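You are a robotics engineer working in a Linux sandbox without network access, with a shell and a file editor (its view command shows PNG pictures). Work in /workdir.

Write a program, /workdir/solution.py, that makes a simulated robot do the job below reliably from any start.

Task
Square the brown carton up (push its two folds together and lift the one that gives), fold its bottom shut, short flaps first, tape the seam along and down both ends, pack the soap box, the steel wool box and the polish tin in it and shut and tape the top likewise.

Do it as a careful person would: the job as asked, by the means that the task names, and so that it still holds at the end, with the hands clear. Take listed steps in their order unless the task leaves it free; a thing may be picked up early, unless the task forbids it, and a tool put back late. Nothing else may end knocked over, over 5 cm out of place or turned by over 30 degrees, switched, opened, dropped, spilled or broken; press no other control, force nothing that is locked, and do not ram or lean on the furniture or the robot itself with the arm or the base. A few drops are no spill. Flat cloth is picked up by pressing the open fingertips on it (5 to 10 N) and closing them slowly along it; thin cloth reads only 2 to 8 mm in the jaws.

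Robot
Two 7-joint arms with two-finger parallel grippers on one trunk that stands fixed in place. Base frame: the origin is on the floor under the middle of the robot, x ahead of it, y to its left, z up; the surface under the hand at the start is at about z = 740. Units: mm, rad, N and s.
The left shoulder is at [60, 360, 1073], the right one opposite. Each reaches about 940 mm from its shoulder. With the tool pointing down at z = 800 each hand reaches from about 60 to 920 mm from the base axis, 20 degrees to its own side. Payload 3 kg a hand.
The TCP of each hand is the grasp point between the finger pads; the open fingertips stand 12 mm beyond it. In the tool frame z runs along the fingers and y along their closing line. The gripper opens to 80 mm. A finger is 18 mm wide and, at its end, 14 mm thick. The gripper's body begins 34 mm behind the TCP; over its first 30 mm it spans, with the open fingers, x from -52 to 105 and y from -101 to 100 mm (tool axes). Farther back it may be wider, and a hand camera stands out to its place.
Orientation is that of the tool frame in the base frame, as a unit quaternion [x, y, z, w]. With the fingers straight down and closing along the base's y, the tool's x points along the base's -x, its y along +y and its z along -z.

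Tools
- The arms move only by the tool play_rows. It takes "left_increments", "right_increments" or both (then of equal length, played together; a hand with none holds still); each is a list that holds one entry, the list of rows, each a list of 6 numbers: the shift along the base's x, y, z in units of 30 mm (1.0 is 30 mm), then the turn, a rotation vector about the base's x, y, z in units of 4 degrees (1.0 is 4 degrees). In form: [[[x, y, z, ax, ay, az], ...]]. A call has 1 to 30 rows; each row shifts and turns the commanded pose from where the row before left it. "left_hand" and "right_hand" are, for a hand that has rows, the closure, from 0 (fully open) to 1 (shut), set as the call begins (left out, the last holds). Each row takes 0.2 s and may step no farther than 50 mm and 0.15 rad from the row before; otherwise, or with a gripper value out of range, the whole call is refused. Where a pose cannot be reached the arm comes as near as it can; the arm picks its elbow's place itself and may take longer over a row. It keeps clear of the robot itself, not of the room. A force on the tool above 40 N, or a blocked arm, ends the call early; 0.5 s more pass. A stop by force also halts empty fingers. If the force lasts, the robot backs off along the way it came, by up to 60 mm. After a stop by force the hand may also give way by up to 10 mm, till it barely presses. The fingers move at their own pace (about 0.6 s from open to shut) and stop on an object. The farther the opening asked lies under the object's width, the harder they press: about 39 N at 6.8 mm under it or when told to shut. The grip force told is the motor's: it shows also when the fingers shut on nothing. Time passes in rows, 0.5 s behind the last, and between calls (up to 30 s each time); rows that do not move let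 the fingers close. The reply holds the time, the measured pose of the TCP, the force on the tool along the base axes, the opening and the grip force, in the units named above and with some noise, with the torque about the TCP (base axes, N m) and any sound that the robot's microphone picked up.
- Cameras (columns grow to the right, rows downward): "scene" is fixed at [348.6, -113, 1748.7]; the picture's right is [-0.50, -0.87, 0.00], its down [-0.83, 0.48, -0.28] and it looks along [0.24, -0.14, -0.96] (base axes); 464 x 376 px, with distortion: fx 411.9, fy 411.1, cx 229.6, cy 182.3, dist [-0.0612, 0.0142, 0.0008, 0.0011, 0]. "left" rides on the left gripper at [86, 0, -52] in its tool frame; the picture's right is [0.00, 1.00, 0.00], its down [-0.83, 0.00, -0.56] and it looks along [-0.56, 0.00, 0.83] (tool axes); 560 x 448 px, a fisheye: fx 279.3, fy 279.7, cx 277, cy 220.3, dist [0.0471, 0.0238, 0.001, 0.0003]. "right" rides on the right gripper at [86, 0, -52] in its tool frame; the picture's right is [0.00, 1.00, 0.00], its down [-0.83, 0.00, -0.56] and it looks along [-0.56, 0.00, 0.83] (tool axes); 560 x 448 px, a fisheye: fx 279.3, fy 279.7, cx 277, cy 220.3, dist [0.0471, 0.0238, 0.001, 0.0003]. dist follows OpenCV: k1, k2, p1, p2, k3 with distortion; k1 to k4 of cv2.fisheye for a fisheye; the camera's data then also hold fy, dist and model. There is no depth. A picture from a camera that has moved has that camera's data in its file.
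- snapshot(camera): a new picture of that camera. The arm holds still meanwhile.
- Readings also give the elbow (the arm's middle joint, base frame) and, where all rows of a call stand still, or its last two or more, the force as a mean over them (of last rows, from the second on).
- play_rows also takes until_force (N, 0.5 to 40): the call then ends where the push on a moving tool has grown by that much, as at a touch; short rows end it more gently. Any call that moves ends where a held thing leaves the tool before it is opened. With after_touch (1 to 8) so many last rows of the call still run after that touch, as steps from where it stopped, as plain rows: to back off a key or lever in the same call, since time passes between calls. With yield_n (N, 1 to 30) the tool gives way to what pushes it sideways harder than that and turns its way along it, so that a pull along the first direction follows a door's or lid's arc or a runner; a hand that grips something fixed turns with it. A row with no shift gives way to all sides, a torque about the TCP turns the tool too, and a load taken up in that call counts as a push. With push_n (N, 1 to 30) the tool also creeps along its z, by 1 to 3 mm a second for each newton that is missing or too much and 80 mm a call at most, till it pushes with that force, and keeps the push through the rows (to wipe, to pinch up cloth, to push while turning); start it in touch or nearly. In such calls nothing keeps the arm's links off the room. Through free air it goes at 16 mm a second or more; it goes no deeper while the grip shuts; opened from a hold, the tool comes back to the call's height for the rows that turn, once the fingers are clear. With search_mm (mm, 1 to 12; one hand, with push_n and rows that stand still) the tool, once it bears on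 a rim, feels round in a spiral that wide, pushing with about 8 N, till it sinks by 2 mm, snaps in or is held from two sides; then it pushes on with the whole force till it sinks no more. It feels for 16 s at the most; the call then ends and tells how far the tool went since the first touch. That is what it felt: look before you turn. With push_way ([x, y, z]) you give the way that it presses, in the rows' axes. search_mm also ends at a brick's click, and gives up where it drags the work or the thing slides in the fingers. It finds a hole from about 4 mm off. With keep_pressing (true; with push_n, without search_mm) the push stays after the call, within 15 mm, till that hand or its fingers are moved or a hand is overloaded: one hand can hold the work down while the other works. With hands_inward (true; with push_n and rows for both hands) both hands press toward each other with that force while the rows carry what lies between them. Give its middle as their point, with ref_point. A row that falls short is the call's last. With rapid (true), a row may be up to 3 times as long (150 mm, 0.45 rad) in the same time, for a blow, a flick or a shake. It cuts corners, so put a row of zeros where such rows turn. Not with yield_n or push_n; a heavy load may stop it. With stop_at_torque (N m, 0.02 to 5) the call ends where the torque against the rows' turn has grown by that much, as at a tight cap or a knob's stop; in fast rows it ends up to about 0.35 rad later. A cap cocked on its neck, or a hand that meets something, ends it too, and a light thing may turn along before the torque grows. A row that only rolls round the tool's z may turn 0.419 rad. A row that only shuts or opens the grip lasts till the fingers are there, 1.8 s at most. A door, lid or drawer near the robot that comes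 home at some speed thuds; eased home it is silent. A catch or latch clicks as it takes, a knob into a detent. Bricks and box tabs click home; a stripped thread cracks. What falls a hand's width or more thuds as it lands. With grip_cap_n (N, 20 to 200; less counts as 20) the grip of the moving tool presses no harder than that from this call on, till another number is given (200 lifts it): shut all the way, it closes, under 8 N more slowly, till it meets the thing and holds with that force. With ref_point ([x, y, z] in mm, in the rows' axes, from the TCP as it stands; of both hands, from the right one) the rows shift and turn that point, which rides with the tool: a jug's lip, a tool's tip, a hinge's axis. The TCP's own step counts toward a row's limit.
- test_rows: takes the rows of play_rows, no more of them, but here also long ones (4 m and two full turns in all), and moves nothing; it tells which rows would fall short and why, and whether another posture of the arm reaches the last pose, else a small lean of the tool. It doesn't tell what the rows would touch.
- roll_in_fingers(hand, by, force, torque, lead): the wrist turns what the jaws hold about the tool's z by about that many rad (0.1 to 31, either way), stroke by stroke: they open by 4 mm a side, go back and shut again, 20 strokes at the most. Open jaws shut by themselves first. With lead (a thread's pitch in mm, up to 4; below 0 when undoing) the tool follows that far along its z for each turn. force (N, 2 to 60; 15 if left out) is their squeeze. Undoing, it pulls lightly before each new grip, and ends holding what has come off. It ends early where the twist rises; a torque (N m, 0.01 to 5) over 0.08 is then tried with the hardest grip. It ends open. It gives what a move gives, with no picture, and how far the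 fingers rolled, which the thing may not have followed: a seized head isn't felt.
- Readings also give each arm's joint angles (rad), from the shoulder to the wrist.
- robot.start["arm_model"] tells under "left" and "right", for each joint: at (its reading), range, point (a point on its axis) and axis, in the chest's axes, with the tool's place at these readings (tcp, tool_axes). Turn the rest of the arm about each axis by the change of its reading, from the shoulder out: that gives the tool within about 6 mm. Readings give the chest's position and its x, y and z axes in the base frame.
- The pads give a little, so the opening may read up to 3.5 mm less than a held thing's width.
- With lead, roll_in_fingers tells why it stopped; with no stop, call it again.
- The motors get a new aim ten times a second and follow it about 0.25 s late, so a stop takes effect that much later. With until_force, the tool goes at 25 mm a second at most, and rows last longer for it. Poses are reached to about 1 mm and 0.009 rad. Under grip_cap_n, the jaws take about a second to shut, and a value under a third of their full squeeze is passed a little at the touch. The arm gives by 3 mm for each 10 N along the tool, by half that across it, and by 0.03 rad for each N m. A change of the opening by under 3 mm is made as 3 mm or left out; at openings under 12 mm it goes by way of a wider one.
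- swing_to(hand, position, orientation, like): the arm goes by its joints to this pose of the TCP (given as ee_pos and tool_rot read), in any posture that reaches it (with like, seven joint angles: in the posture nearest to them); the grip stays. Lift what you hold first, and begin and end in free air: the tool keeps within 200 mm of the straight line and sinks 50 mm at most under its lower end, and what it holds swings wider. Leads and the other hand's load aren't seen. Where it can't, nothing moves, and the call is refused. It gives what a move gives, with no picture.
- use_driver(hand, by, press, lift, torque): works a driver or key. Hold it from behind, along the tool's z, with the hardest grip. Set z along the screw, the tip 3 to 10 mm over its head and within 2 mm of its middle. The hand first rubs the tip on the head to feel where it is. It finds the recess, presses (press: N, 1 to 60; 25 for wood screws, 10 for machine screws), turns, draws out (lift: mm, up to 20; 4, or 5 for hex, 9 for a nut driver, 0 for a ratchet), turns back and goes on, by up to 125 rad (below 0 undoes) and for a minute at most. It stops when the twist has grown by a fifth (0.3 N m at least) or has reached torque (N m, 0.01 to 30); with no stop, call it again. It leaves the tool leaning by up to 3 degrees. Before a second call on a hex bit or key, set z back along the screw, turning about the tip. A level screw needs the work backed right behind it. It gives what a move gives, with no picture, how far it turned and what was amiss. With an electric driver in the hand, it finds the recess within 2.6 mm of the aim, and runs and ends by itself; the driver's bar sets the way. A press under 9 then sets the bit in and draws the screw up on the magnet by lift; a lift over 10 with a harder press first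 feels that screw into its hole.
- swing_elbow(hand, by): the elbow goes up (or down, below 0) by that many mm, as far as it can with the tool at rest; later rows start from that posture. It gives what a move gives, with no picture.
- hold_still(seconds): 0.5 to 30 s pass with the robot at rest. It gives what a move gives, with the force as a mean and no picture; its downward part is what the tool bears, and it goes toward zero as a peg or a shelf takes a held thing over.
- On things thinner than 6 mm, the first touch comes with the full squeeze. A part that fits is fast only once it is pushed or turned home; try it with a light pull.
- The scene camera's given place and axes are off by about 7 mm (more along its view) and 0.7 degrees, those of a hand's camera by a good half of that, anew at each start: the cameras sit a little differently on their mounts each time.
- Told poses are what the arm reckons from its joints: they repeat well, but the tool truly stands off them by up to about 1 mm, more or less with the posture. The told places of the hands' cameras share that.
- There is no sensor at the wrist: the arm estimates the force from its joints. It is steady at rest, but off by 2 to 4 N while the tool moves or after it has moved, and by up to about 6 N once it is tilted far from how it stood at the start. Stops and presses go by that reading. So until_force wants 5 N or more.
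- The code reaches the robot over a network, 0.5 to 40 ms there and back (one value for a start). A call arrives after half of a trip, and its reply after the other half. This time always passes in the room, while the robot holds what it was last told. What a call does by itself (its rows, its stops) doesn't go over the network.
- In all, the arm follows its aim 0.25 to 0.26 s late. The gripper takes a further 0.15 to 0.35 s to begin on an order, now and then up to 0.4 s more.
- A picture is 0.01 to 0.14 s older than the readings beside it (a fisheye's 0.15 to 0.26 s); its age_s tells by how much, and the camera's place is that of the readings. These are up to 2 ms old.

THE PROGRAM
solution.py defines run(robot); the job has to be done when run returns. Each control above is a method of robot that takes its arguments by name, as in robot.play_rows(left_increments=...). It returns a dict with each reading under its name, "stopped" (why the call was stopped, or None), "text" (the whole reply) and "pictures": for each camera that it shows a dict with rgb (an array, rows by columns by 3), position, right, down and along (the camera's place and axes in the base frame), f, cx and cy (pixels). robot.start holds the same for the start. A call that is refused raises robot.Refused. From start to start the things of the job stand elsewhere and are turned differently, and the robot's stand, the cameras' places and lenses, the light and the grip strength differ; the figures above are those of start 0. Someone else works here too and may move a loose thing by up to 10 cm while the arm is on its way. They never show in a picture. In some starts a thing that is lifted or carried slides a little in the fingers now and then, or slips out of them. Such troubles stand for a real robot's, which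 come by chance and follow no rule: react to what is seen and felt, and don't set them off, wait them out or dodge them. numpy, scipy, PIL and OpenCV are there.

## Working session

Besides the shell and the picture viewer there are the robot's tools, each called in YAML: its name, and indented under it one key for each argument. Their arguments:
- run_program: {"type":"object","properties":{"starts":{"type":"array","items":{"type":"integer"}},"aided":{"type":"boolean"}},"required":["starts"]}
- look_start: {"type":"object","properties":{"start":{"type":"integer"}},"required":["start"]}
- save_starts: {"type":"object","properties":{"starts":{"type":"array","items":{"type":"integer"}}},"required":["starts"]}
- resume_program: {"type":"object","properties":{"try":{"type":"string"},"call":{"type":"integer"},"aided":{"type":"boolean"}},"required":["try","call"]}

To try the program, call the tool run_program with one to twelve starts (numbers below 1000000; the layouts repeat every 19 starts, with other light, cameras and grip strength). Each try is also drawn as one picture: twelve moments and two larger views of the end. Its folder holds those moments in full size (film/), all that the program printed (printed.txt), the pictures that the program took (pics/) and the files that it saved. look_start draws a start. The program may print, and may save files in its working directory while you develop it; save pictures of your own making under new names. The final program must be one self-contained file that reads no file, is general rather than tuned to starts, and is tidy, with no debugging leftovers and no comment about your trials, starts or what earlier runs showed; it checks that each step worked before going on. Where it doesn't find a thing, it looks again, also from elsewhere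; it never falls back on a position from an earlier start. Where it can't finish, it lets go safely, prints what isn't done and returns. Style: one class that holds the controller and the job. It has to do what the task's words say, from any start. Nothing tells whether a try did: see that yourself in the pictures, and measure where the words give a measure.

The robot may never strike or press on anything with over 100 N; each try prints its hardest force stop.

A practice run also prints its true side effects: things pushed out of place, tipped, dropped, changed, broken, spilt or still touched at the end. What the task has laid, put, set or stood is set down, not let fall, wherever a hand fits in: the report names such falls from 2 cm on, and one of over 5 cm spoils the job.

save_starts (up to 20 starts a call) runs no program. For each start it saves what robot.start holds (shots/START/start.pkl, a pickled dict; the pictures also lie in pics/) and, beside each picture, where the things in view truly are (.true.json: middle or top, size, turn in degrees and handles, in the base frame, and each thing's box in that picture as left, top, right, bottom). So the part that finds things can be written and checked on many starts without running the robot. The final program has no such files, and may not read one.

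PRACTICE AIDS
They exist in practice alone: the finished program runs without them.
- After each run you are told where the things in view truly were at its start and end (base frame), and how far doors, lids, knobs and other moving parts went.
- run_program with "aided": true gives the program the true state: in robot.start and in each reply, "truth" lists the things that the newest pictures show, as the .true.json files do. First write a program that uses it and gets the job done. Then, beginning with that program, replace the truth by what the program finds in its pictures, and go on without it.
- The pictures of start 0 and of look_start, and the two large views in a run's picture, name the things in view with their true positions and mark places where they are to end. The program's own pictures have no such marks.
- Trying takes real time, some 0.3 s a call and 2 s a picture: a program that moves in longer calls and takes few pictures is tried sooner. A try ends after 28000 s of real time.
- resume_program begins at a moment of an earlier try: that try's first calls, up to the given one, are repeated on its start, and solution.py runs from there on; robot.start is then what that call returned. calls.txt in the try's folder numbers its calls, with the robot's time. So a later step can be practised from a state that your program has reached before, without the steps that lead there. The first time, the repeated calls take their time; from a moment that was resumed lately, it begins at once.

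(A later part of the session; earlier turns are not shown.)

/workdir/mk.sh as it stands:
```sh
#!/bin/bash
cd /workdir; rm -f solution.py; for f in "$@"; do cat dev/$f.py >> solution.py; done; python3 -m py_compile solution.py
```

```bash
cd /workdir; cat dev/c_see.py; cat dev/z_final.py
```

```text
    # ---------------------------------------------------------------- pictures

    def look(self, *cameras):
        """Takes pictures, by default with both hands."""
        return [self.develop(camera, self.robot.snapshot(camera=camera)['pictures'][camera])
                for camera in cameras or HANDS]

    def develop(self, camera, picture):
        """Adds the tint (log red/green, log blue/green, log brightness, less the table's) and the hands as boxes."""
        logs = np.log(cv2.GaussianBlur(np.asarray(picture['rgb'], np.float32), (0, 0), 0.8) + 12)
        tint = np.dstack([logs[..., 0] - logs[..., 1], logs[..., 2] - logs[..., 1], logs.mean(2)])
        pixels = tint[:300:4, 40:-40:4].reshape(-1, 3)
        pixels = pixels[pixels[:, 2] > np.percentile(pixels[:, 2], 80) - 0.7]
        table = np.array([0.02, -0.08, 0.0])
        for reach in (0.22, 0.14, 0.08, 0.06):
            alike = np.linalg.norm(pixels[:, :2] - table[:2], axis=1) < reach
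            if alike.sum() > 50:
                table = np.median(pixels[alike], 0)
        hands = []
        for hand in HANDS:
            p, rot = self.pose(hand)
            finger = self.width(hand) / 2 + 16
            for centre, half in (((0, 0, -70), (33, 105, 38)), ((0, 0, -200), (52, 52, 92)),
                                 ((0, finger, -11), (13, 19, 26)), ((0, -finger, -11), (13, 19, 26))):
                hands.append((p + rot @ centre, rot, np.array(half)))
        return {**picture, 'camera': camera, 'tint': (tint - table).astype(np.float32), 'hands': hands}

    def eye(self, picture, mounts=None):
        """The camera's pose, corrected for how it sits on its mount."""
        mount = (mounts or self.mounts)[picture['camera']]
        axes = np.column_stack([picture['right'], picture['down'], picture['along']])
        return picture['position'] + axes @ mount[:3], axes @ cv2.Rodrigues(np.radians(mount[3:]))[0]

    def project(self, picture, points, mounts=None):
        position, axes = self.eye(picture, mounts)
        x, y, z = np.moveaxis((points - position) @ axes, -1, 0)
        k = picture['dist']
        if picture['model'] == 'fisheye':
            radius = np.hypot(x, y) + 1e-9
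            angle = np.arctan2(radius, z)
            scale = angle * np.polyval([*k[3::-1], 1], np.minimum(angle, 1.3) ** 2) / radius
        else:
            z = np.maximum(z, 1)
            scale = np.polyval([k[1], k[0], 1], np.minimum((x * x + y * y) / z ** 2, 1)) / z
        return np.stack([picture['f'] * scale * x + picture['cx'], picture['fy'] * scale * y + picture['cy']], -1)

    def visible(self, picture, points, boxes=()):
        """Tells which points lie in the picture with no hand and no box (centre, axes, half size) before them."""
        position = self.eye(picture)[0]
        size = np.array(picture['tint'].shape[1::-1])
        off = self.project(picture, points) - size / 2
        seen = (np.abs(off) < size / 2 - 4).all(-1) & (np.linalg.norm(off, axis=-1) < 0.56 * size[0])
        short = 1 - 0.5 / np.linalg.norm(points - position, axis=-1)
        for centre, axes, half in [*boxes, *picture['hands']]:
            start, way = (position - centre) @ axes, (points - position) @ axes + 1e-9
            cuts = np.array([(-half - start) / way, (half - start) / way])
            enters, leaves = cuts.min(0).max(-1), cuts.max(0).min(-1)
            seen &= (enters > leaves) | (enters > short) | (leaves < 0)
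        return seen

    @staticmethod
    def sample(picture, pixels):
        return cv2.remap(picture['tint'], pixels.astype(np.float32), None, cv2.INTER_LINEAR)

    def tint_at(self, picture, points):
        return self.sample(picture, self.project(picture, points))

    @staticmethod
    def coloured(tint, colour):
        hue, tolerance, least, most = colour
        saturation = np.hypot(tint[..., 0], tint[..., 1])
        return (np.abs(wrap(bearing(tint) - hue)) < tolerance) & (saturation > least) & (saturation < most)

    # ---------------------------------------------------------------- finding things

    def patches(self, picture, plane, colour, least_width, paler=1):
        """The outlines of a colour's patches, as they seem to lie in a level plane."""
        cell = plane[1, 0, 0] - plane[0, 0, 0]
        mask = self.coloured(self.tint_at(picture, plane) * paler, colour).astype(np.uint8)
        for operation, width in ((cv2.MORPH_CLOSE, 9), (cv2.MORPH_OPEN, least_width)):
            mask = cv2.morphologyEx(mask, operation, cv2.getStructuringElement(cv2.MORPH_ELLIPSE, (int(width / cell) | 1,) * 2))
        return [plane[patch[:, 0, 1], patch[:, 0, 0]] for patch in cv2.findContours(mask, cv2.RETR_EXTERNAL, cv2.CHAIN_APPROX_SIMPLE)[0]]

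    def sight(self, name, pictures, around=(600, 0, TABLE), reach=(400, 800)):
        """Fits a thing's outline to each patch of its colour. Returns the best (place, yaw), if one fits."""
        colour, shape = LOOKS[name]
        cell = max(reach) / 260
        top = around[2] + shape[:, 2].max()
        plane = lattice(*[np.arange(mid - half, mid + half, cell) for mid, half in zip(around, reach)], top)
        ways = ring(1).T
        size = area(shape) ** 0.5
        best, least = None, 3 + size / 20 + np.ptp(shape[:, 2]) / 10
        for picture, paler in itertools.product(pictures, (1, 0.72)):
            position = self.eye(picture)[0]

            def misfit(guess, extent):
                rays = shape @ turn(Z, guess[2]).T + [*guess[:2], around[2]] - position
                return ((position + rays * (top - position[2]) / rays[:, 2:]) @ ways).max(0) - extent

            for patch in self.patches(picture, plane, colour, size / 10, paler):
                if not 0.6 < area(patch) ** 0.5 / size < 2:
                    continue
                seen = (patch @ ways).max(0)
                middle = 2 * (ways * seen).mean(1)[:2]
                guesses = [[*middle - 2 * (ways * misfit([*middle, yaw], seen)).mean(1)[:2], yaw] for yaw in range(0, 180, 15)]
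                fit = least_squares(misfit, min(guesses, key=lambda guess: np.abs(misfit(guess, seen)).sum()),
                                    loss='soft_l1', args=[seen])
                if np.abs(fit.fun).mean() < least:
                    best, least = (np.array([*fit.x[:2], around[2]]), fit.x[2]), np.abs(fit.fun).mean()
        return best or name == 'polish tin' and self.sight_rim(pictures[0], around, reach)

    def sight_rim(self, picture, around, reach):
        """Finds the tin by its round rim: upside down it is as grey as the table."""
        width, _, height = GOODS['polish tin']
        plane = lattice(*[np.arange(mid - half, mid + half) for mid, half in zip(around, reach)], around[2] + height)
        tint = cv2.blur(self.tint_at(picture, plane), (3, 3))
        by_x, by_y = np.gradient(tint[..., 2])
        slope = by_x + 1j * by_y
        edges = slope ** 2 / (np.abs(slope) ** 2 + 2e-5)
        roundness = sum((np.roll(edges, (-round(x), -round(y)), (0, 1)) * (x - 1j * y) / (x + 1j * y)).real / 36
                        for x, y, _ in ring(width / 2 - 1)) * self.coloured(cv2.blur(tint, (31, 31)), METAL)
        top = plane.reshape(-1, 3)[roundness.argmax()]
        return (top - height * Z, 0.0) if roundness.max() > 0.75 and self.visible(picture, top) else None

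    def find(self, name, hand):
        """Looks for a thing where it was last seen, then over the whole table from other places."""
        found = name in self.places and self.sight(name, self.look(hand), self.places[name][0], (300, 300))
        for aside, inward, ahead in ((270, 0, -60), (300, -35, -20), (250, 35, -60), (280, 0, 50)):
            if not found:
                self.move(self.by(**{hand: (TABLE + 350 - self.aim[hand][0][2]) * Z}),
                          {hand: self.lookout(hand, 350, aside, inward, ahead)})
                found = self.sight(name, self.look(hand, 'scene'))
        if not found:
            self.places.pop(name, None)
            raise Trouble(f'the {name} is nowhere to be seen')
        self.places[name] = found

    def find_fallen(self, name):
        """Finds a good that fell. It may rest on something: it lies at the height at which two views agree."""
        self.find(name, 'left')
        place, pictures = self.places[name][0], []
        for side in (-70, 70):
            self.move({'left': (place + [-10, side, 240], DOWN)})
            pictures += self.look('left')
        pairs = [[self.sight(name, [picture], place + rise * Z, (200, 200)) for picture in pictures] for rise in range(0, 45, 7)]
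        self.places[name] = min(filter(all, pairs), key=lambda pair: np.linalg.norm(pair[0][0] - pair[1][0]),
                                default=[self.places[name]])[0]

    def sight_gun(self, pictures):
        """Finds the tape gun however it rests. Returns the tail end of its handle and the way from there to its roll."""
        plane = lattice(np.arange(50, 1100, 2), np.arange(-900, 450, 2), TABLE)
        sticks, guns = [[] for _ in pictures], []
        for (picture, found), paler in itertools.product(zip(pictures, sticks), (1, 1.6)):
            for patch in self.patches(picture, plane, RED, 12, paler):
                middle, sides, angle = cv2.minAreaRect(patch[:, :2].astype(np.float32))
                if max(sides) > max(90, 1.7 * min(sides)):
                    half = (max(sides) / 2 - 3) * heading(angle + 90 * np.argmax(sides))
                    rays = [(self.eye(picture)[0], [*middle, TABLE] + end * half) for end in (-1, 1)]
                    found += [rays, rays[::-1]]
        for two_views in itertools.combinations(sticks, 2):
            for pair in itertools.product(*two_views):
                tail, neck = (crossing(rays) for rays in zip(*pair))
                if 90 < np.linalg.norm(neck - tail) < 160:
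                    middle = (tail + neck) / 2
                    rise = np.clip(unit(neck - tail)[2], *(TABLE + np.array([29, 56]) - middle[2]) / (TAIL_TO_ROLL - 65))
                    way = unit(heading(bearing(neck - tail)) * max(1 - rise ** 2, 0.1) ** 0.5 + rise * Z)
                    guns.append((middle - 65 * way, way, np.linspace(tail, neck, 12)[None]))
        if not guns:
            raise Trouble('the tape gun is nowhere to be seen')

        def shows(points, colour):
            return np.mean([self.coloured(self.tint_at(picture, points), colour)
                            & self.visible(picture, points, self.boards(self.carton._replace(flaps=SHUT))) for picture in pictures])

        def likeness(tail, way, handle):
            roll = np.array([tail + TAIL_TO_ROLL * way + ring(radius) for radius in range(10, 70, 10)])
            return shows(handle, RED) + (shows(roll, RED) + shows(roll, TAPE)) * np.mean(roll[..., 0] > self.edge)

        return max(guns, key=lambda gun: likeness(*gun))[:2]

    def survey(self):
        """Finds the things and the table's free part, and chooses where to work and where the goods wait."""
        self.stand_by(350, aside=170, inward=0, ahead=-60)
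        pictures = self.look()
        self.move({'left': self.lookout('left', 350, 380, 0, -40), 'right': self.lookout('right', 350, 310, 0, -40)})
        pictures += self.look(*HANDS, 'scene')
        self.places = {name: found for name in LOOKS if (found := self.sight(name, pictures))}
        for name in ('tape roll', 'gun handle', *GOODS):
            if name not in self.places:
                self.find(name, 'left' if name in GOODS else 'right')
        self.rightmost = self.places['gun handle'][0][1] - 25  # beyond the gun there is a wall

        cells = lattice(np.arange(250, 850, 4), np.arange(-150, 750, 4), TABLE)
        seen, taken = np.zeros((2, *cells.shape[:2]), bool)
        for picture in pictures[0], pictures[2]:
            tint, visible = self.tint_at(picture, cells), self.visible(picture, cells)
            seen |= visible
            taken |= visible & ~(self.coloured(cv2.blur(tint, (3, 3)), GREY) & (tint[..., 2] > -0.9))
        count, labels = cv2.connectedComponents((seen & ~taken).astype(np.uint8), connectivity=4)
        if count < 2:
            raise Trouble('the table is not to be seen')
        free = labels == np.bincount(labels[labels > 0]).argmax()
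        self.edge = np.percentile(cells[free.argmax(0), 0, 0][free.any(0)], 20)
        self.spot = np.maximum(HANDY_SPOT, (self.edge + HALF_L) * X)
        self.flat_spot = np.maximum(self.spot - HALF_W * Y, [self.edge + HALF_TUBE + 28, self.places['tape roll'][0][1] + 375, 0])

        room = cv2.distanceTransform(np.pad(free, 1).astype(np.uint8), cv2.DIST_L2, 5)[1:-1, 1:-1] * 4
        spots = cells[(room > 68) & (cells[..., 0] > 435) & (cells[..., 1] > self.flat_spot[1] + 415)]
        chosen = []
        for _ in GOODS:
            if not len(spots):
                raise Trouble('there is no room to put the goods aside')
            chosen.append(spots[np.argmin(spots @ [0.3, 1, 0])])
            spots = spots[np.linalg.norm(spots - chosen[-1], axis=1) > 120]
        self.aside = min((dict(zip(GOODS, order)) for order in itertools.permutations(chosen)),
                         key=lambda aside: sum(np.square(aside[name] - self.places[name][0]).sum() for name in GOODS))

    # ---------------------------------------------------------------- measuring the carton

    @staticmethod
    def boards(carton):
        """The carton as boxes: the wall, the flap in work and the other flap of each side."""
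        parts = []
        for k, angle in enumerate(carton.flaps):
            middle, out, half, height = ((HALF_L * X, heading(-carton.skew), HALF_W, SHORT_WALL) if k < 2 else
                                         (HALF_W * heading(90 - carton.skew), Y, HALF_L, LONG_WALL))
            middle, out = (-1) ** k * (middle + out * BOARD / 2), (-1) ** k * out
            hinge = np.array([-out[1], out[0], 0])
            parts.append((middle, [hinge, out, Z], (half, BOARD / 2, height / 2)))
            for up, bend in ((Z, angle), (-Z, 90 if carton.stance == 'upright' else 0)):
                way, normal = up * cos(bend) - out * sin(bend), up * sin(bend) + out * cos(bend)
                parts.append((middle + (up * height + way * FLAP) / 2, [hinge, normal, way], (half - 3, BOARD / 2, FLAP / 2)))
        frame = turn(Z, carton.yaw) @ STANCES[carton.stance]
        boxes = [(frame @ centre, frame @ np.transpose(axes), np.array(half)) for centre, axes, half in parts]
        lowest = min(centre[2] - np.abs(axes[2]) @ half for centre, axes, half in boxes)
        return [(carton.centre + centre - lowest * Z, axes, half) for centre, axes, half in boxes]

    def silhouettes(self, pictures, carton):
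        """Draws the carton as each picture would show it, at half size."""
        outlines = np.array([centre + BORDER * half @ axes.T for centre, axes, half in self.boards(carton)])
        masks = np.zeros((len(pictures), *pictures[0]['tint'][::2, ::2, 0].shape), np.uint8)
        for picture, mask in zip(pictures, masks):
            for outline in (self.project(picture, outlines) * 8).astype(np.int32):
                cv2.fillPoly(mask, [outline], 1, shift=4)
        return masks

    def edges(self, pictures, models, only=range(12)):
        """Follows the visible edges of the first model (carton, cameras' mounts).

        Returns for points on them how strong an edge the pictures show at ACROSS pixels from there,
        and by how many pixels that way the same points lie in the other models.
        """
        boxes = self.boards(models[0][0])
        board, local = [], []
        for k, (axis, other), side, face in itertools.product(only, ((X, Z), (Z, X)), (-1, 1), (-Y, Y)):
            half = boxes[k][2]
            for place in np.linspace(-1, 1, int(half @ axis / 5))[1:-1]:
                point = (place * axis + side * other) * half
                board.append(k)
                local.append([point + face * half, point + face * half + axis, point + 6 * side * other])

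        def points(boards):
            centres, axes = (np.array([box[i] for box in boards])[board] for i in (0, 1))
            return centres + np.einsum('nij,nkj->kni', axes, local)

        here, onward, beyond = points(boxes)
        others = [(points(self.boards(carton))[0], mounts) for carton, mounts in models]
        joined = np.any([(np.abs((beyond - centre) @ axes) < half).all(1) for centre, axes, half in boxes], 0)
        strengths, shifts = [np.zeros((1, len(ACROSS)))], [np.zeros((1, len(models)))]
        for picture in pictures:
            seen = self.visible(picture, here, boxes) & ~joined
            if seen.any():
                pixels, further = self.project(picture, np.array([here[seen], onward[seen]]), models[0][1])
                normal = (further - pixels)[:, ::-1] * [1, -1] / np.linalg.norm(further - pixels, axis=1)[:, None]
                before, after = (self.sample(picture, pixels[:, None] + (ACROSS[:, None] + d) * normal[:, None])
                                 for d in (-0.7, 0.7))
                contrast = np.square((after - before) * [20, 20, 10]).sum(2)
                strengths.append(contrast / (contrast + 1))
                shifts.append(np.transpose([((self.project(picture, there[seen], mounts) - pixels) * normal).sum(1)
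                                            for there, mounts in others]))
        return np.vstack(strengths), np.vstack(shifts)[:, 1:]

    def fit(self, pictures, model, guess, spread):
        """Finds the numbers with which the model's edges lie on the pictures'. `spread` is how unsure each guess is."""
        numbers = np.array(guess, float)
        prior = np.diag(3 / np.square(spread))
        for widths in ((5, 3), (2, 1.5)):
            strength, shift = self.edges(pictures, [model(numbers + nudge) for nudge in [0, *np.eye(len(guess)) / 10]])
            slope, change = shift * 10, np.zeros(len(guess))
            for width in np.repeat(widths, 25):
                weight = strength * np.exp(-0.5 * ((ACROSS - (slope @ change)[:, None]) / width) ** 2)
                change = np.linalg.solve((slope.T * weight.sum(1)) @ slope + prior,
                                         slope.T @ (weight @ ACROSS) + prior @ (guess - numbers))
            numbers += change
        return numbers

    def support(self, pictures, carton, only=range(12)):
        """How clearly the pictures show these boards' edges."""
        strength, _ = self.edges(pictures, [(carton, None)], only)
        return (strength[:, np.abs(ACROSS) < 2].mean(1) - strength.mean(1)).sum() / (len(strength) + 20)

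    def measure(self, pictures, expected):
        """Fits the carton's silhouette, each open flap and then all edges. Returns it and how well it matches."""
        card = np.array([self.coloured(picture['tint'][::2, ::2], BROWN_OR_TAPE) for picture in pictures]) - 0.5
        loose = (2, 3, 0, 1) if expected.stance != 'lying' and min(expected.flaps) < 89 else ()

        def shaped(x, y, yaw, skew, *flaps):
            return Carton(np.array([x, y, TABLE]), expected.yaw + wrap(yaw - expected.yaw, 180), expected.stance, skew, flaps)

        def mismatch(place):
            return -card[self.silhouettes(pictures, shaped(*place, *expected.flaps)) > 0].sum()

        def refined(place):
            numbers = np.r_[place, expected.flaps]
            for flaps in ((), loose, loose):
                for k in flaps:
                    numbers[4 + k] = max(range(-66, 106, 3), key=lambda angle: 0.03 * (abs(angle - expected.flaps[k]) < 8)
                                         + self.support(pictures, shaped(*numbers[:4 + k], angle, *numbers[5 + k:]), [3 * k + 1]))
                numbers = self.fit(pictures, lambda tried: (shaped(*tried), None), numbers, [6, 6, 3, 3] + [6 if flaps else 0.05] * 4)
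            carton = shaped(*numbers)
            masks = self.silhouettes(pictures, carton)
            around = np.array([cv2.dilate(mask, np.ones((13, 13))) - mask for mask in masks])
            return carton, ((card * masks).sum() / (masks.sum() + 1) - (card * around).sum() / (around.sum() + 1)
                            + 2 * self.support(pictures, carton))

        simplex = np.vstack([np.zeros(4), np.diag([40, 40, 15, -8])]) + [*expected.centre[:2], expected.yaw, expected.skew]
        found = refined(simplex[0])
        for twist in (0, -45, 35):
            if found[1] < CLEAR_MATCH:
                search = minimize(mismatch, simplex[0], method='Nelder-Mead',
                                  options={'initial_simplex': simplex + [0, 0, twist, 0], 'xatol': 0.7, 'fatol': 20})
                found = max(found, refined(search.x), key=lambda fitted: fitted[1])
        return found

    def locate(self, **changes):
        """Checks that the carton has changed in these ways, and measures it."""
        expected = self.carton._replace(**changes)
        carton, match = self.measure(self.look(), expected)
        if match < FAIR_MATCH:
            self.stand_by(400, aside=240, inward=30)
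            carton, match = self.measure(self.look(), expected)
        if match < FAIR_MATCH:
            raise Trouble(f'the carton is not seen {expected.stance}')
        self.carton = carton

    def calibrate(self):
        """Learns how the cameras sit on the hands: however these turn, the flat carton must show in one place."""
        def model(numbers):
            carton = self.carton._replace(centre=np.r_[numbers[:2], TABLE], yaw=numbers[2], skew=numbers[3])
            return carton, {**self.mounts, 'left': numbers[4:10], 'right': numbers[10:]}

        pictures = []
        for aside, inward, ahead in ((150, -15, -85), (150, 90, 0), (140, 40, -85)):
            self.move({hand: shifted(self.lookout(hand, 260, aside, inward, ahead), self.carton.centre - self.spot)
                       for hand in HANDS})
            pictures += self.look()
        guess = np.r_[self.carton.centre[:2], self.carton.yaw, FLAT, np.zeros(12)]
        self.carton, self.mounts = model(self.fit(pictures, model, guess, [8, 8, 3, 1] + [4, 4, 5, 0.4, 0.4, 0.4] * 2))



def run(robot):
    Packer(robot).run()
```

```bash
cd /workdir; sed -n 275,397p dev/d_job.py
```

```text
            touch = self.at(0, side * (HALF_W + BOARD / 2), self.rim) + radius * (inward * sin(angle) + Z * cos(angle))
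            station[hand] = placed(touch + normal * (BOARD / 2 + gap + 9 * abs(rot[:, 0] @ normal)), rot)
        return station

    def spread_long_flaps(self):
        """Bends the long flaps outward, out of the way of the hand that packs."""
        def press(angle, radius=58, gap=0):
            return self.on_long_flaps(angle, radius, gap, -1, 60)

        self.bring_to_spot()
        self.move(press(0, 130, 5), press(0, 95, 18), grip={'left': 60, 'right': 60})
        self.move(press(0, gap=18), step=5, guard=10)
        self.move(*[press(angle, 58 + angle / 8) for angle in np.linspace(0, -75, 13)], step=10)
        self.wait(5)
        self.move(press(-50, 55), press(-25, 60), press(-15, 130), step=25, rest=0)
        self.stand_by(self.rim + 193)
        self.locate(flaps=(0, 0, -41, -41))
        if max(self.carton.flaps[2:]) > -32:
            raise Trouble('a long flap sprang back up')

    def holding(self, along, across, skew, steep, press):
        """The open left hand pressing on the shut flaps, its fingers' line `skew` off the seam."""
        inward = heading(self.carton.yaw - 90 + skew)
        rot = tool(inward * cos(steep) - Z * sin(steep), -inward)
        return {'left': placed(self.at(along, across, self.rim + BOARD / 2 - press), rot, 9 * X)}

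    def fold_long_flaps(self):
        """Folds both long flaps down and leaves the left hand holding them both."""
        def press(angles, gap=-1.0):
            return {hand: self.on_long_flaps(angle, np.interp(angle, [-50, 0, 90], [66, 60, 40]), gap, 1,
                                             np.interp(angle, [0, 90], [55, 48]))[hand] for hand, angle in angles.items()}

        def fold(angles, goal):
            return [press({hand: angle + (goal - angle) * part for hand, angle in angles.items()}) for part in np.linspace(0, 1, 17)]

        def reach_and_fold(hands, goal):
            angles = {hand: min(angle, 60) - 3 for hand, angle in zip(HANDS, self.carton.flaps[2:]) if hand in hands}
            self.move(*[{hand: shifted(pose, HANDS[hand] * out * self.across + up * Z) for hand, pose in press(angles, 12).items()}
                        for out, up in ((20, 90), (20, 0), (0, 0))], step=25, rest=0)
            self.move(*fold(angles, goal), rest=0)

        self.bring_to_spot()
        if self.carton.stance == 'upright' and min(self.carton.flaps[2:]) < 20:
            # The short flaps still stand up a little and would jam the long ones: the right hand holds them down.
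            level = placed(self.at(0, -40, self.rim - 2), tool(-Z, -self.across))
            self.move({'right': shifted(level, 110 * Z)}, {'right': shifted(level, 35 * Z)}, step=30)
            self.move({'right': level}, step=5, guard=10)
            reach_and_fold(['left'], 40)
            self.move(self.by(right=120 * Z), step=25, rest=0)
            reach_and_fold(['right'], 40)
            self.move(*fold(dict.fromkeys(HANDS, 40), 80), rest=0)
        else:
            reach_and_fold(HANDS, 80)
        self.move(press({'left': 90}, -5), press({'right': 90}, -5), step=3)  # in turn, or their edges would butt
        self.wait(3)
        if max(self.pose(hand)[0][2] - self.aim[hand][0][2] for hand in HANDS) > 8:
            raise Trouble('a long flap did not go down')
        self.move(self.by(left=50 * Z + 10 * self.across), self.holding(-48, 6, 26, 60, -50), step=20, rest=0)
        self.move(self.holding(-48, 0, 26, 60, -8), step=8, rest=0)
        self.move(self.holding(-48, 0, 26, 60, 6), step=3)
        self.move(self.by(right=20 * Z), self.by(right=90 * Z - 80 * self.across), step=15, rest=0)

    # ---------------------------------------------------------------- taping

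    def handle_in_fingers(self):
        return self.coloured(self.look('right')[0]['tint'], RED)

    def gun_at(self, along, up, slope, across=0):
        """The hand's pose that has the gun's roller there, `up` from the shut flaps, and its handle at `slope`."""
        return placed(self.at(along, across, self.rim + BOARD / 2 + up),
                      tool(self.across, Z * sin(slope) - self.along * cos(slope)), ROLLER_IN_HAND - TIP * Z)

    def gun_way(self, grasp):
        """The poses that tip the nose-heavy gun on its nose, and those that carry it over the table to the carton."""
        position, rot = grasp
        nose = position + rot @ DOWN.T @ (GUN_NOSE - GUN_GRIP)
        tipping = [(nose + tipped @ (position - nose), tipped @ rot) for tipped in (turn(rot[:, 1], 7.5 * k) for k in range(5))]
        (x, y, z), rot = shifted(tipping[-1], 40 * Z)
        lane, beside = self.edge + 160, self.spot[1] - 300
        return tipping, [*[(np.array([*point, z]), rot) for point in ((x, y), (lane, y), (lane, beside))],
                         (np.array([lane, beside, z]), turn(self.across, 30) @ tool(-Z, -self.along)), self.gun_at(*GUN_READY)]

    def drag_gun(self, roll, shift):
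        """Presses on the gun's roll, with the hand turned away from the wall or the carton, and draws it along."""
        along, across, _ = (roll - self.carton.centre) @ turn(Z, self.carton.yaw)
        if shift[1] > 0:
            rot = turn(X, -25) @ DOWN
        elif abs(along) - HALF_L < -across - HALF_W:
            rot = tool(self.across * sin(32) - Z * cos(32), -self.across)
        else:
            rot = tool(-Z, along * self.along)
        on_roll = placed(roll + 10 * unit(shift), rot)
        self.move({'right': self.lookout('right', 370, 310, 60, 100)}, {'right': shifted(on_roll, 210 * Z)},
                  {'right': shifted(on_roll, 100 * Z)}, grip={'right': 0})
        with suppress(Trouble):
            self.move({'right': on_roll}, step=3, guard=7)
        self.move(self.by(right=-2.5 * Z))
        self.move(self.by(right=shift * Y), self.by(right=shift), step=8)

    def tip_gun(self, roll, way):
        """Strokes across the top of the roll, as it is if the gun stands on edge, so that the gun lies down."""
        side = unit(np.cross(way, Z))
        top = placed(np.r_[roll[:2], TABLE + 90], tool(np.cross(way, side) - Z, -np.sign(way[0]) * way))
        self.move(*[{'right': shifted(top, up * Z - 62 * side)} for up in (220, 100)], grip={'right': 0})
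        self.move(*[{'right': shifted(top, up * Z + over * side)} for over, up in ((-62, 0), (-42, 0), (45, 28))], step=5, guard=10)

    def lay_gun(self, tail, way, turn_over):
        """Lifts the gun by its tail, in a grip so light that it hangs, and lays it down with its nose ahead."""
        side = np.sign(way[0])
        lean = np.interp(tail[0], [260, 340], [20, 0])  # near the trunk the hand can't point straight down
        grasp = np.r_[(tail + 20 * way)[:2], TABLE + 27], turn(Y, lean) @ tool(-Z, -side * way)
        yaw = 180 * ((side > 0) == turn_over)
        arc = [(np.array([self.edge + 340 - 330 * sin(swing), self.spot[1] - 340, TABLE + 30 + 290 * cos(swing)]),
                turn(Y, -min(45, 90 - swing)) @ turn(Z, yaw) @ DOWN) for swing in range(15, 91, 5)]
        self.move({'right': shifted(grasp, 200 * Z)}, {'right': shifted(grasp, 65 * Z)}, grip={'right': HANDLE + 24})
        self.move({'right': grasp}, step=5, guard=10)
        self.clasp('right', 'gun handle', HANDLE, HANDLE - 5.5)
        self.move(self.by(right=330 * Z + 170 * way * [1, 1, 0]),
                  {'right': (arc[0][0] + [-80, 0, 50], turn(Z, yaw / 2) @ DOWN)}, {'right': shifted(arc[0], 40 * Z)}, step=20)
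        self.move(*[{'right': pose} for pose in arc], step=10)
        self.set_down('right', {})

    def recover_gun(self):
```

```bash
cd /workdir; cat ll.py; for s in 67 68; do echo == $s; grep -n -B12 -A6 "not in the fingers" runs/071_start$s/printed.txt | cut -c1-220; done
```

```text
"""ll.py RUN_startS from to name : left hand low poses + good"""
import pickle,numpy as np,sys
rec=pickle.load(open('/workdir/runs/%s/rec.pkl'%sys.argv[1],'rb'))
f=lambda v:str([int(round(x)) for x in v]).replace(' ','')
for n,tag,name,k,o in rec:
    if int(sys.argv[2])<=n<=int(sys.argv[3]) and 'left_ee_pos' in o and (o['left_ee_pos'][2]<850 or o['stopped']):
        t=[t for t in o.get('truth') or [] if sys.argv[4] in t['name']]
        print(n,f(o['left_ee_pos']),f(o['left_force']),'w%.0f'%o['left_width'],t and '%s y%d t%s'%(f(t[0]['centre']),t[0]['yaw'],t[0].get('tilt')),(o['stopped'] or '')[34:60])
== 67
== 68
```

```bash
cd /workdir; cat chk; ls runs/071_start67; for s in 67 68; do ./chk 071_start$s 200 60; done
```

```text
#!/bin/bash
# chk RUNPREFIX : troubles etc.
cd /workdir; for d in runs/$1*; do echo "# $d"; grep -E "TROUBLE|FAILED|DONE|leant|blocked|REFUSED|reach|  gun |fallen" $d/log.txt | cut -c1-${2:-130} | uniq | head -${3:-20}; done
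calls.txt
film
film.png
log.txt
pics
printed.txt
rec.pkl
snap_004_left.pkl
snap_005_right.pkl
snap_007_left.pkl
snap_008_right.pkl
snap_009_scene.pkl
snap_011_left.pkl
snap_015_scene.pkl
snap_026_left.pkl
snap_028_left.pkl
snap_038_left.pkl
snap_040_left.pkl
snap_050_left.pkl
snap_052_left.pkl
snap_062_left.pkl
snap_066_right.pkl
snap_075_left.pkl
snap_076_right.pkl
snap_078_left.pkl
snap_079_right.pkl
snap_081_left.pkl
snap_082_right.pkl
snap_084_left.pkl
snap_085_right.pkl
snap_104_left.pkl
snap_105_right.pkl
snap_115_left.pkl
snap_116_right.pkl
snap_128_left.pkl
snap_129_right.pkl
snap_139_left.pkl
snap_140_right.pkl
snap_150_right.pkl
snap_151_right.pkl
snap_155_right.pkl
snap_159_right.pkl
snap_190_right.pkl
snap_194_left.pkl
snap_195_right.pkl
snap_196_left.pkl
snap_197_right.pkl
snap_199_left.pkl
snap_201_left.pkl
snap_214_left.pkl
snap_215_right.pkl
snap_225_left.pkl
snap_226_right.pkl
snap_235_left.pkl
snap_236_right.pkl
snap_238_left.pkl
snap_240_left.pkl
snap_260_left.pkl
snap_261_right.pkl
snap_263_left.pkl
snap_268_left.pkl
snap_270_left.pkl
snap_290_left.pkl
snap_291_right.pkl
snap_293_left.pkl
snap_298_left.pkl
snap_300_left.pkl
snap_314_left.pkl
snap_315_right.pkl
snap_317_left.pkl
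snap_330_left.pkl
snap_331_right.pkl
snap_347_right.pkl
snap_348_right.pkl
snap_352_right.pkl
snap_356_right.pkl
snap_386_right.pkl
snap_390_left.pkl
snap_391_right.pkl
snap_392_left.pkl
snap_393_right.pkl
snap_395_left.pkl
snap_397_left.pkl
solution.py
states.pkl
# runs/071_start67
TROUBLE the polish tin is not in the fingers
   note: left hand out of reach, approached as far as the arm can: row 1
   note: right hand out of reach, approached as far as the arm can: row 1
== step 99 DONE t=794
# runs/071_start68
TROUBLE the soap box is not in the fingers
   note: left hand out of reach, approached as far as the arm can: row 1
   note: right hand out of reach, approached as far as the arm can: row 1
== step 99 DONE t=797
```

```bash
cd /workdir; grep -n -B14 -A3 "not in the fingers" runs/071_start67/log.txt | cut -c1-200; python3 ll.py 071_start67 24 62 tin; echo; grep -n -B14 -A3 "not in the fingers" runs/071_start68/log.txt | cut -c1-200
```

```text
1-== step 0 survey [] after call 0 t=0
2-survey @1 L F[0,0,1] w80 R F[-1,0,0] w80 | [489,-182,742] y-96 t0 B0,0,0,? T0,0,0,? W2
3-survey @2 L F[0,-1,2] w80 R F[-1,1,0] w80 | [489,-182,742] y-96 t0 B0,0,0,? T0,0,0,? W2
4-survey @3 L F[0,-1,1] w80 R F[-1,-1,1] w80 | [489,-182,742] y-96 t0 B0,0,0,? T0,0,0,? W2
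5-survey @6 L F[-1,0,0] w80 R F[0,1,0] w80 | [489,-182,742] y-96 t0 B0,0,0,? T0,0,0,? W2
6-   spot [512.  10. 740.] missing set() aside [694. 366.] [438. 354.] [562. 354.]
7-== step 1 clear_table [] after call 9 t=6
8-clear_tab @10 L F[0,1,2] w80 R F[-1,1,0] w80 | [489,-182,742] y-96 t0 B0,0,0,? T0,0,0,? W2
9-   found polish tin [507.1 204.4] 15 err [-1.9  3.4] -0.0
10-clear_tab @12 L F[-1,0,2] w80 R F[-1,1,0] w80 | [489,-182,742] y-96 t0 B0,0,0,? T0,0,0,? W2
11-clear_tab @13 L F[0,2,2] w80 R F[-2,0,0] w80 | [489,-182,742] y-96 t0 B0,0,0,? T0,0,0,? W2
12-clear_tab @14 L F[0,2,2] w0 R F[-2,0,0] w80 | [489,-182,742] y-96 t0 B0,0,0,? T0,0,0,? W2
13:TROUBLE the polish tin is not in the fingers
14-clear_tab @16 L F[0,2,1] w0 R F[-2,0,0] w80 | [489,-182,742] y-96 t0 B0,0,0,? T0,0,0,? W2
15-clear_tab @17 L F[0,2,1] w20 R F[-2,0,0] w80 | [489,-182,742] y-96 t0 B0,0,0,? T0,0,0,? W2
16-clear_tab @18 L F[-1,1,-2] w20 R F[0,-1,0] w80 | [489,-182,742] y-96 t0 B0,0,0,? T0,0,0,? W2
25 [507,205,849] [0,0,1] w80 [575,172,756] y-97 t0 
27 [572,176,849] [-2,0,1] w80 [575,172,756] y-97 t0 
29 [572,176,834] [-1,0,1] w80 [575,172,756] y-97 t0 
30 [572,176,770] [0,1,1] w80 [575,172,756] y-97 t0 
31 [572,176,770] [0,2,1] w55 [575,173,756] y-97 t0 
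32 [573,176,849] [0,1,-1] w55 [575,173,835] y-97 t0 
33 [561,354,820] [0,2,0] w55 [565,354,806] y-57 t0 
34 [562,354,771] [0,1,1] w55 [565,354,757] y-58 t0 
35 [562,354,771] [0,1,1] w75 [566,354,756] y-58 t0 
36 [562,354,811] [0,0,-2] w75 [566,354,756] y-58 t0 
41 [690,63,837] [0,1,1] w74 [566,354,756] y-58 t0 
42 [690,63,773] [0,-1,2] w74 [566,354,756] y-58 t0 
43 [690,63,773] [-1,0,2] w50 [566,354,756] y-58 t0 
45 [693,366,823] [-2,3,-1] w50 [566,354,756] y-58 t0 
46 [694,366,774] [0,0,1] w50 [566,354,756] y-58 t0 
47 [694,366,774] [0,0,2] w70 [566,354,756] y-58 t0 
48 [693,366,813] [0,1,1] w70 [566,354,756] y-58 t0 
53 [418,30,843] [-2,1,1] w76 [566,354,756] y-58 t0 
54 [418,30,779] [-2,0,2] w76 [566,354,756] y-58 t0 
55 [418,30,779] [-2,0,2] w52 [566,354,756] y-58 t0 
57 [438,354,830] [-1,1,0] w52 [566,354,756] y-58 t0 
58 [438,354,780] [-1,0,2] w52 [566,354,756] y-58 t0 
59 [438,354,780] [-1,0,3] w72 [566,354,756] y-58 t0 
60 [438,354,820] [-1,1,0] w72 [566,354,756] y-58 t0 

213-spread_lo @212 L F[-1,-2,4] w60 R F[-3,2,4] w60 | [555,84,792] y15 t90 B90,90,89,89 T-72,-72,0,0 W89
214-spread_lo @213 L F[0,0,-1] w60 R F[-2,-1,-1] w60 | [556,84,792] y15 t90 B90,90,89,89 T-40,-40,0,0 W89
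215-spread_lo @214 L F[1,1,1] w80 R F[-1,-1,-1] w80 | [556,84,792] y15 t90 B90,90,89,89 T-40,-40,0,0 W89
216-spread_lo @215 L F[1,0,0] w80 R F[-1,-1,0] w80 | [556,84,792] y15 t90 B90,90,89,89 T-40,-40,0,0 W89
217-spread_lo @216 L F[1,1,1] w80 R F[-2,0,0] w80 | [556,84,792] y15 t90 B90,90,89,89 T-40,-40,0,0 W89
218-   measured upright [577.6   9.6] y15.4 s-0.6 [ -0.   0. -41. -40.] m1.52 err [ 1.1 -0.4] -0.1
219-== step 10 pack ['soap box', -1] after call 218 t=428
220-pack @219 L F[-1,1,0] w80 R F[0,-1,0] w80 | [556,84,792] y15 t90 B90,90,89,89 T-40,-40,0,0 W89
221-   inside soap box None
222-pack @221 L F[-2,0,1] w80 R F[0,-1,1] w80 | [556,84,792] y15 t90 B?,90,?,89 T-40,-40,0,0 W89
223-   found soap box [677.8 425.7] 0 err [-0.2 -0.3] 0.0
224-pack @223 L F[0,0,0] w74 R F[0,0,1] w80 | [556,84,792] y15 t90 B?,90,?,89 T-40,-40,0,0 W89
225-pack @224 L F[0,2,1] w74 R F[0,-1,1] w80 | [556,84,792] y15 t90 B?,90,?,89 T-40,-40,0,0 W89
226-pack @225 L F[0,2,1] w0 R F[0,-1,0] w80 | [556,84,792] y15 t90 B?,90,?,89 T-40,-40,0,0 W89
227:TROUBLE the soap box is not in the fingers
228-pack @227 L F[0,2,1] w0 R F[0,-1,0] w80 | [556,84,792] y15 t90 B?,90,?,89 T-40,-40,0,0 W89
229-pack @228 L F[0,2,1] w20 R F[0,-1,0] w80 | [556,84,792] y15 t90 B?,90,?,89 T-40,-40,0,0 W89
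230-pack @229 L F[1,2,1] w20 R F[-1,0,-1] w80 | [556,84,792] y15 t90 B?,90,?,89 T-40,-40,0,0 W89
```

```bash
cd /workdir; ./mk.sh $(cat parts) z_final; wc -l solution.py; python3 -m pyflakes solution.py 2>&1 | head; python3 - <<'E'
import re
s=open('/workdir/solution.py').read()
names=set(re.findall(r'def (\w+)',s))|set(re.findall(r'\b([A-Z][A-Z_]{2,})\b',s))
print([n for n in names if len(re.findall(r'\b%s\b'%n,s))<2])
print(max(len(l) for l in s.splitlines()))
print([l for l in s.splitlines() if re.search(r'open\(|truth|pickle|imwrite|print\(',l)])
E
rm -rf old/dev_072; cp -r dev old/dev_072; cp solution.py old/solution_072.py
```

```text
1262 solution.py
python3.13: No module named pyflakes
['RETR_EXTERNAL', 'INTER_LINEAR', 'TCP', 'CHAIN_APPROX_SIMPLE', 'MORPH_ELLIPSE', 'MORPH_OPEN', '__init__', 'MORPH_CLOSE']
138
["                print(f'Stopped: {trouble}. Not done:', ', '.join(title for title, *_ in steps[done:]) + '.')", "        print('The carton is packed and taped.')"]
```

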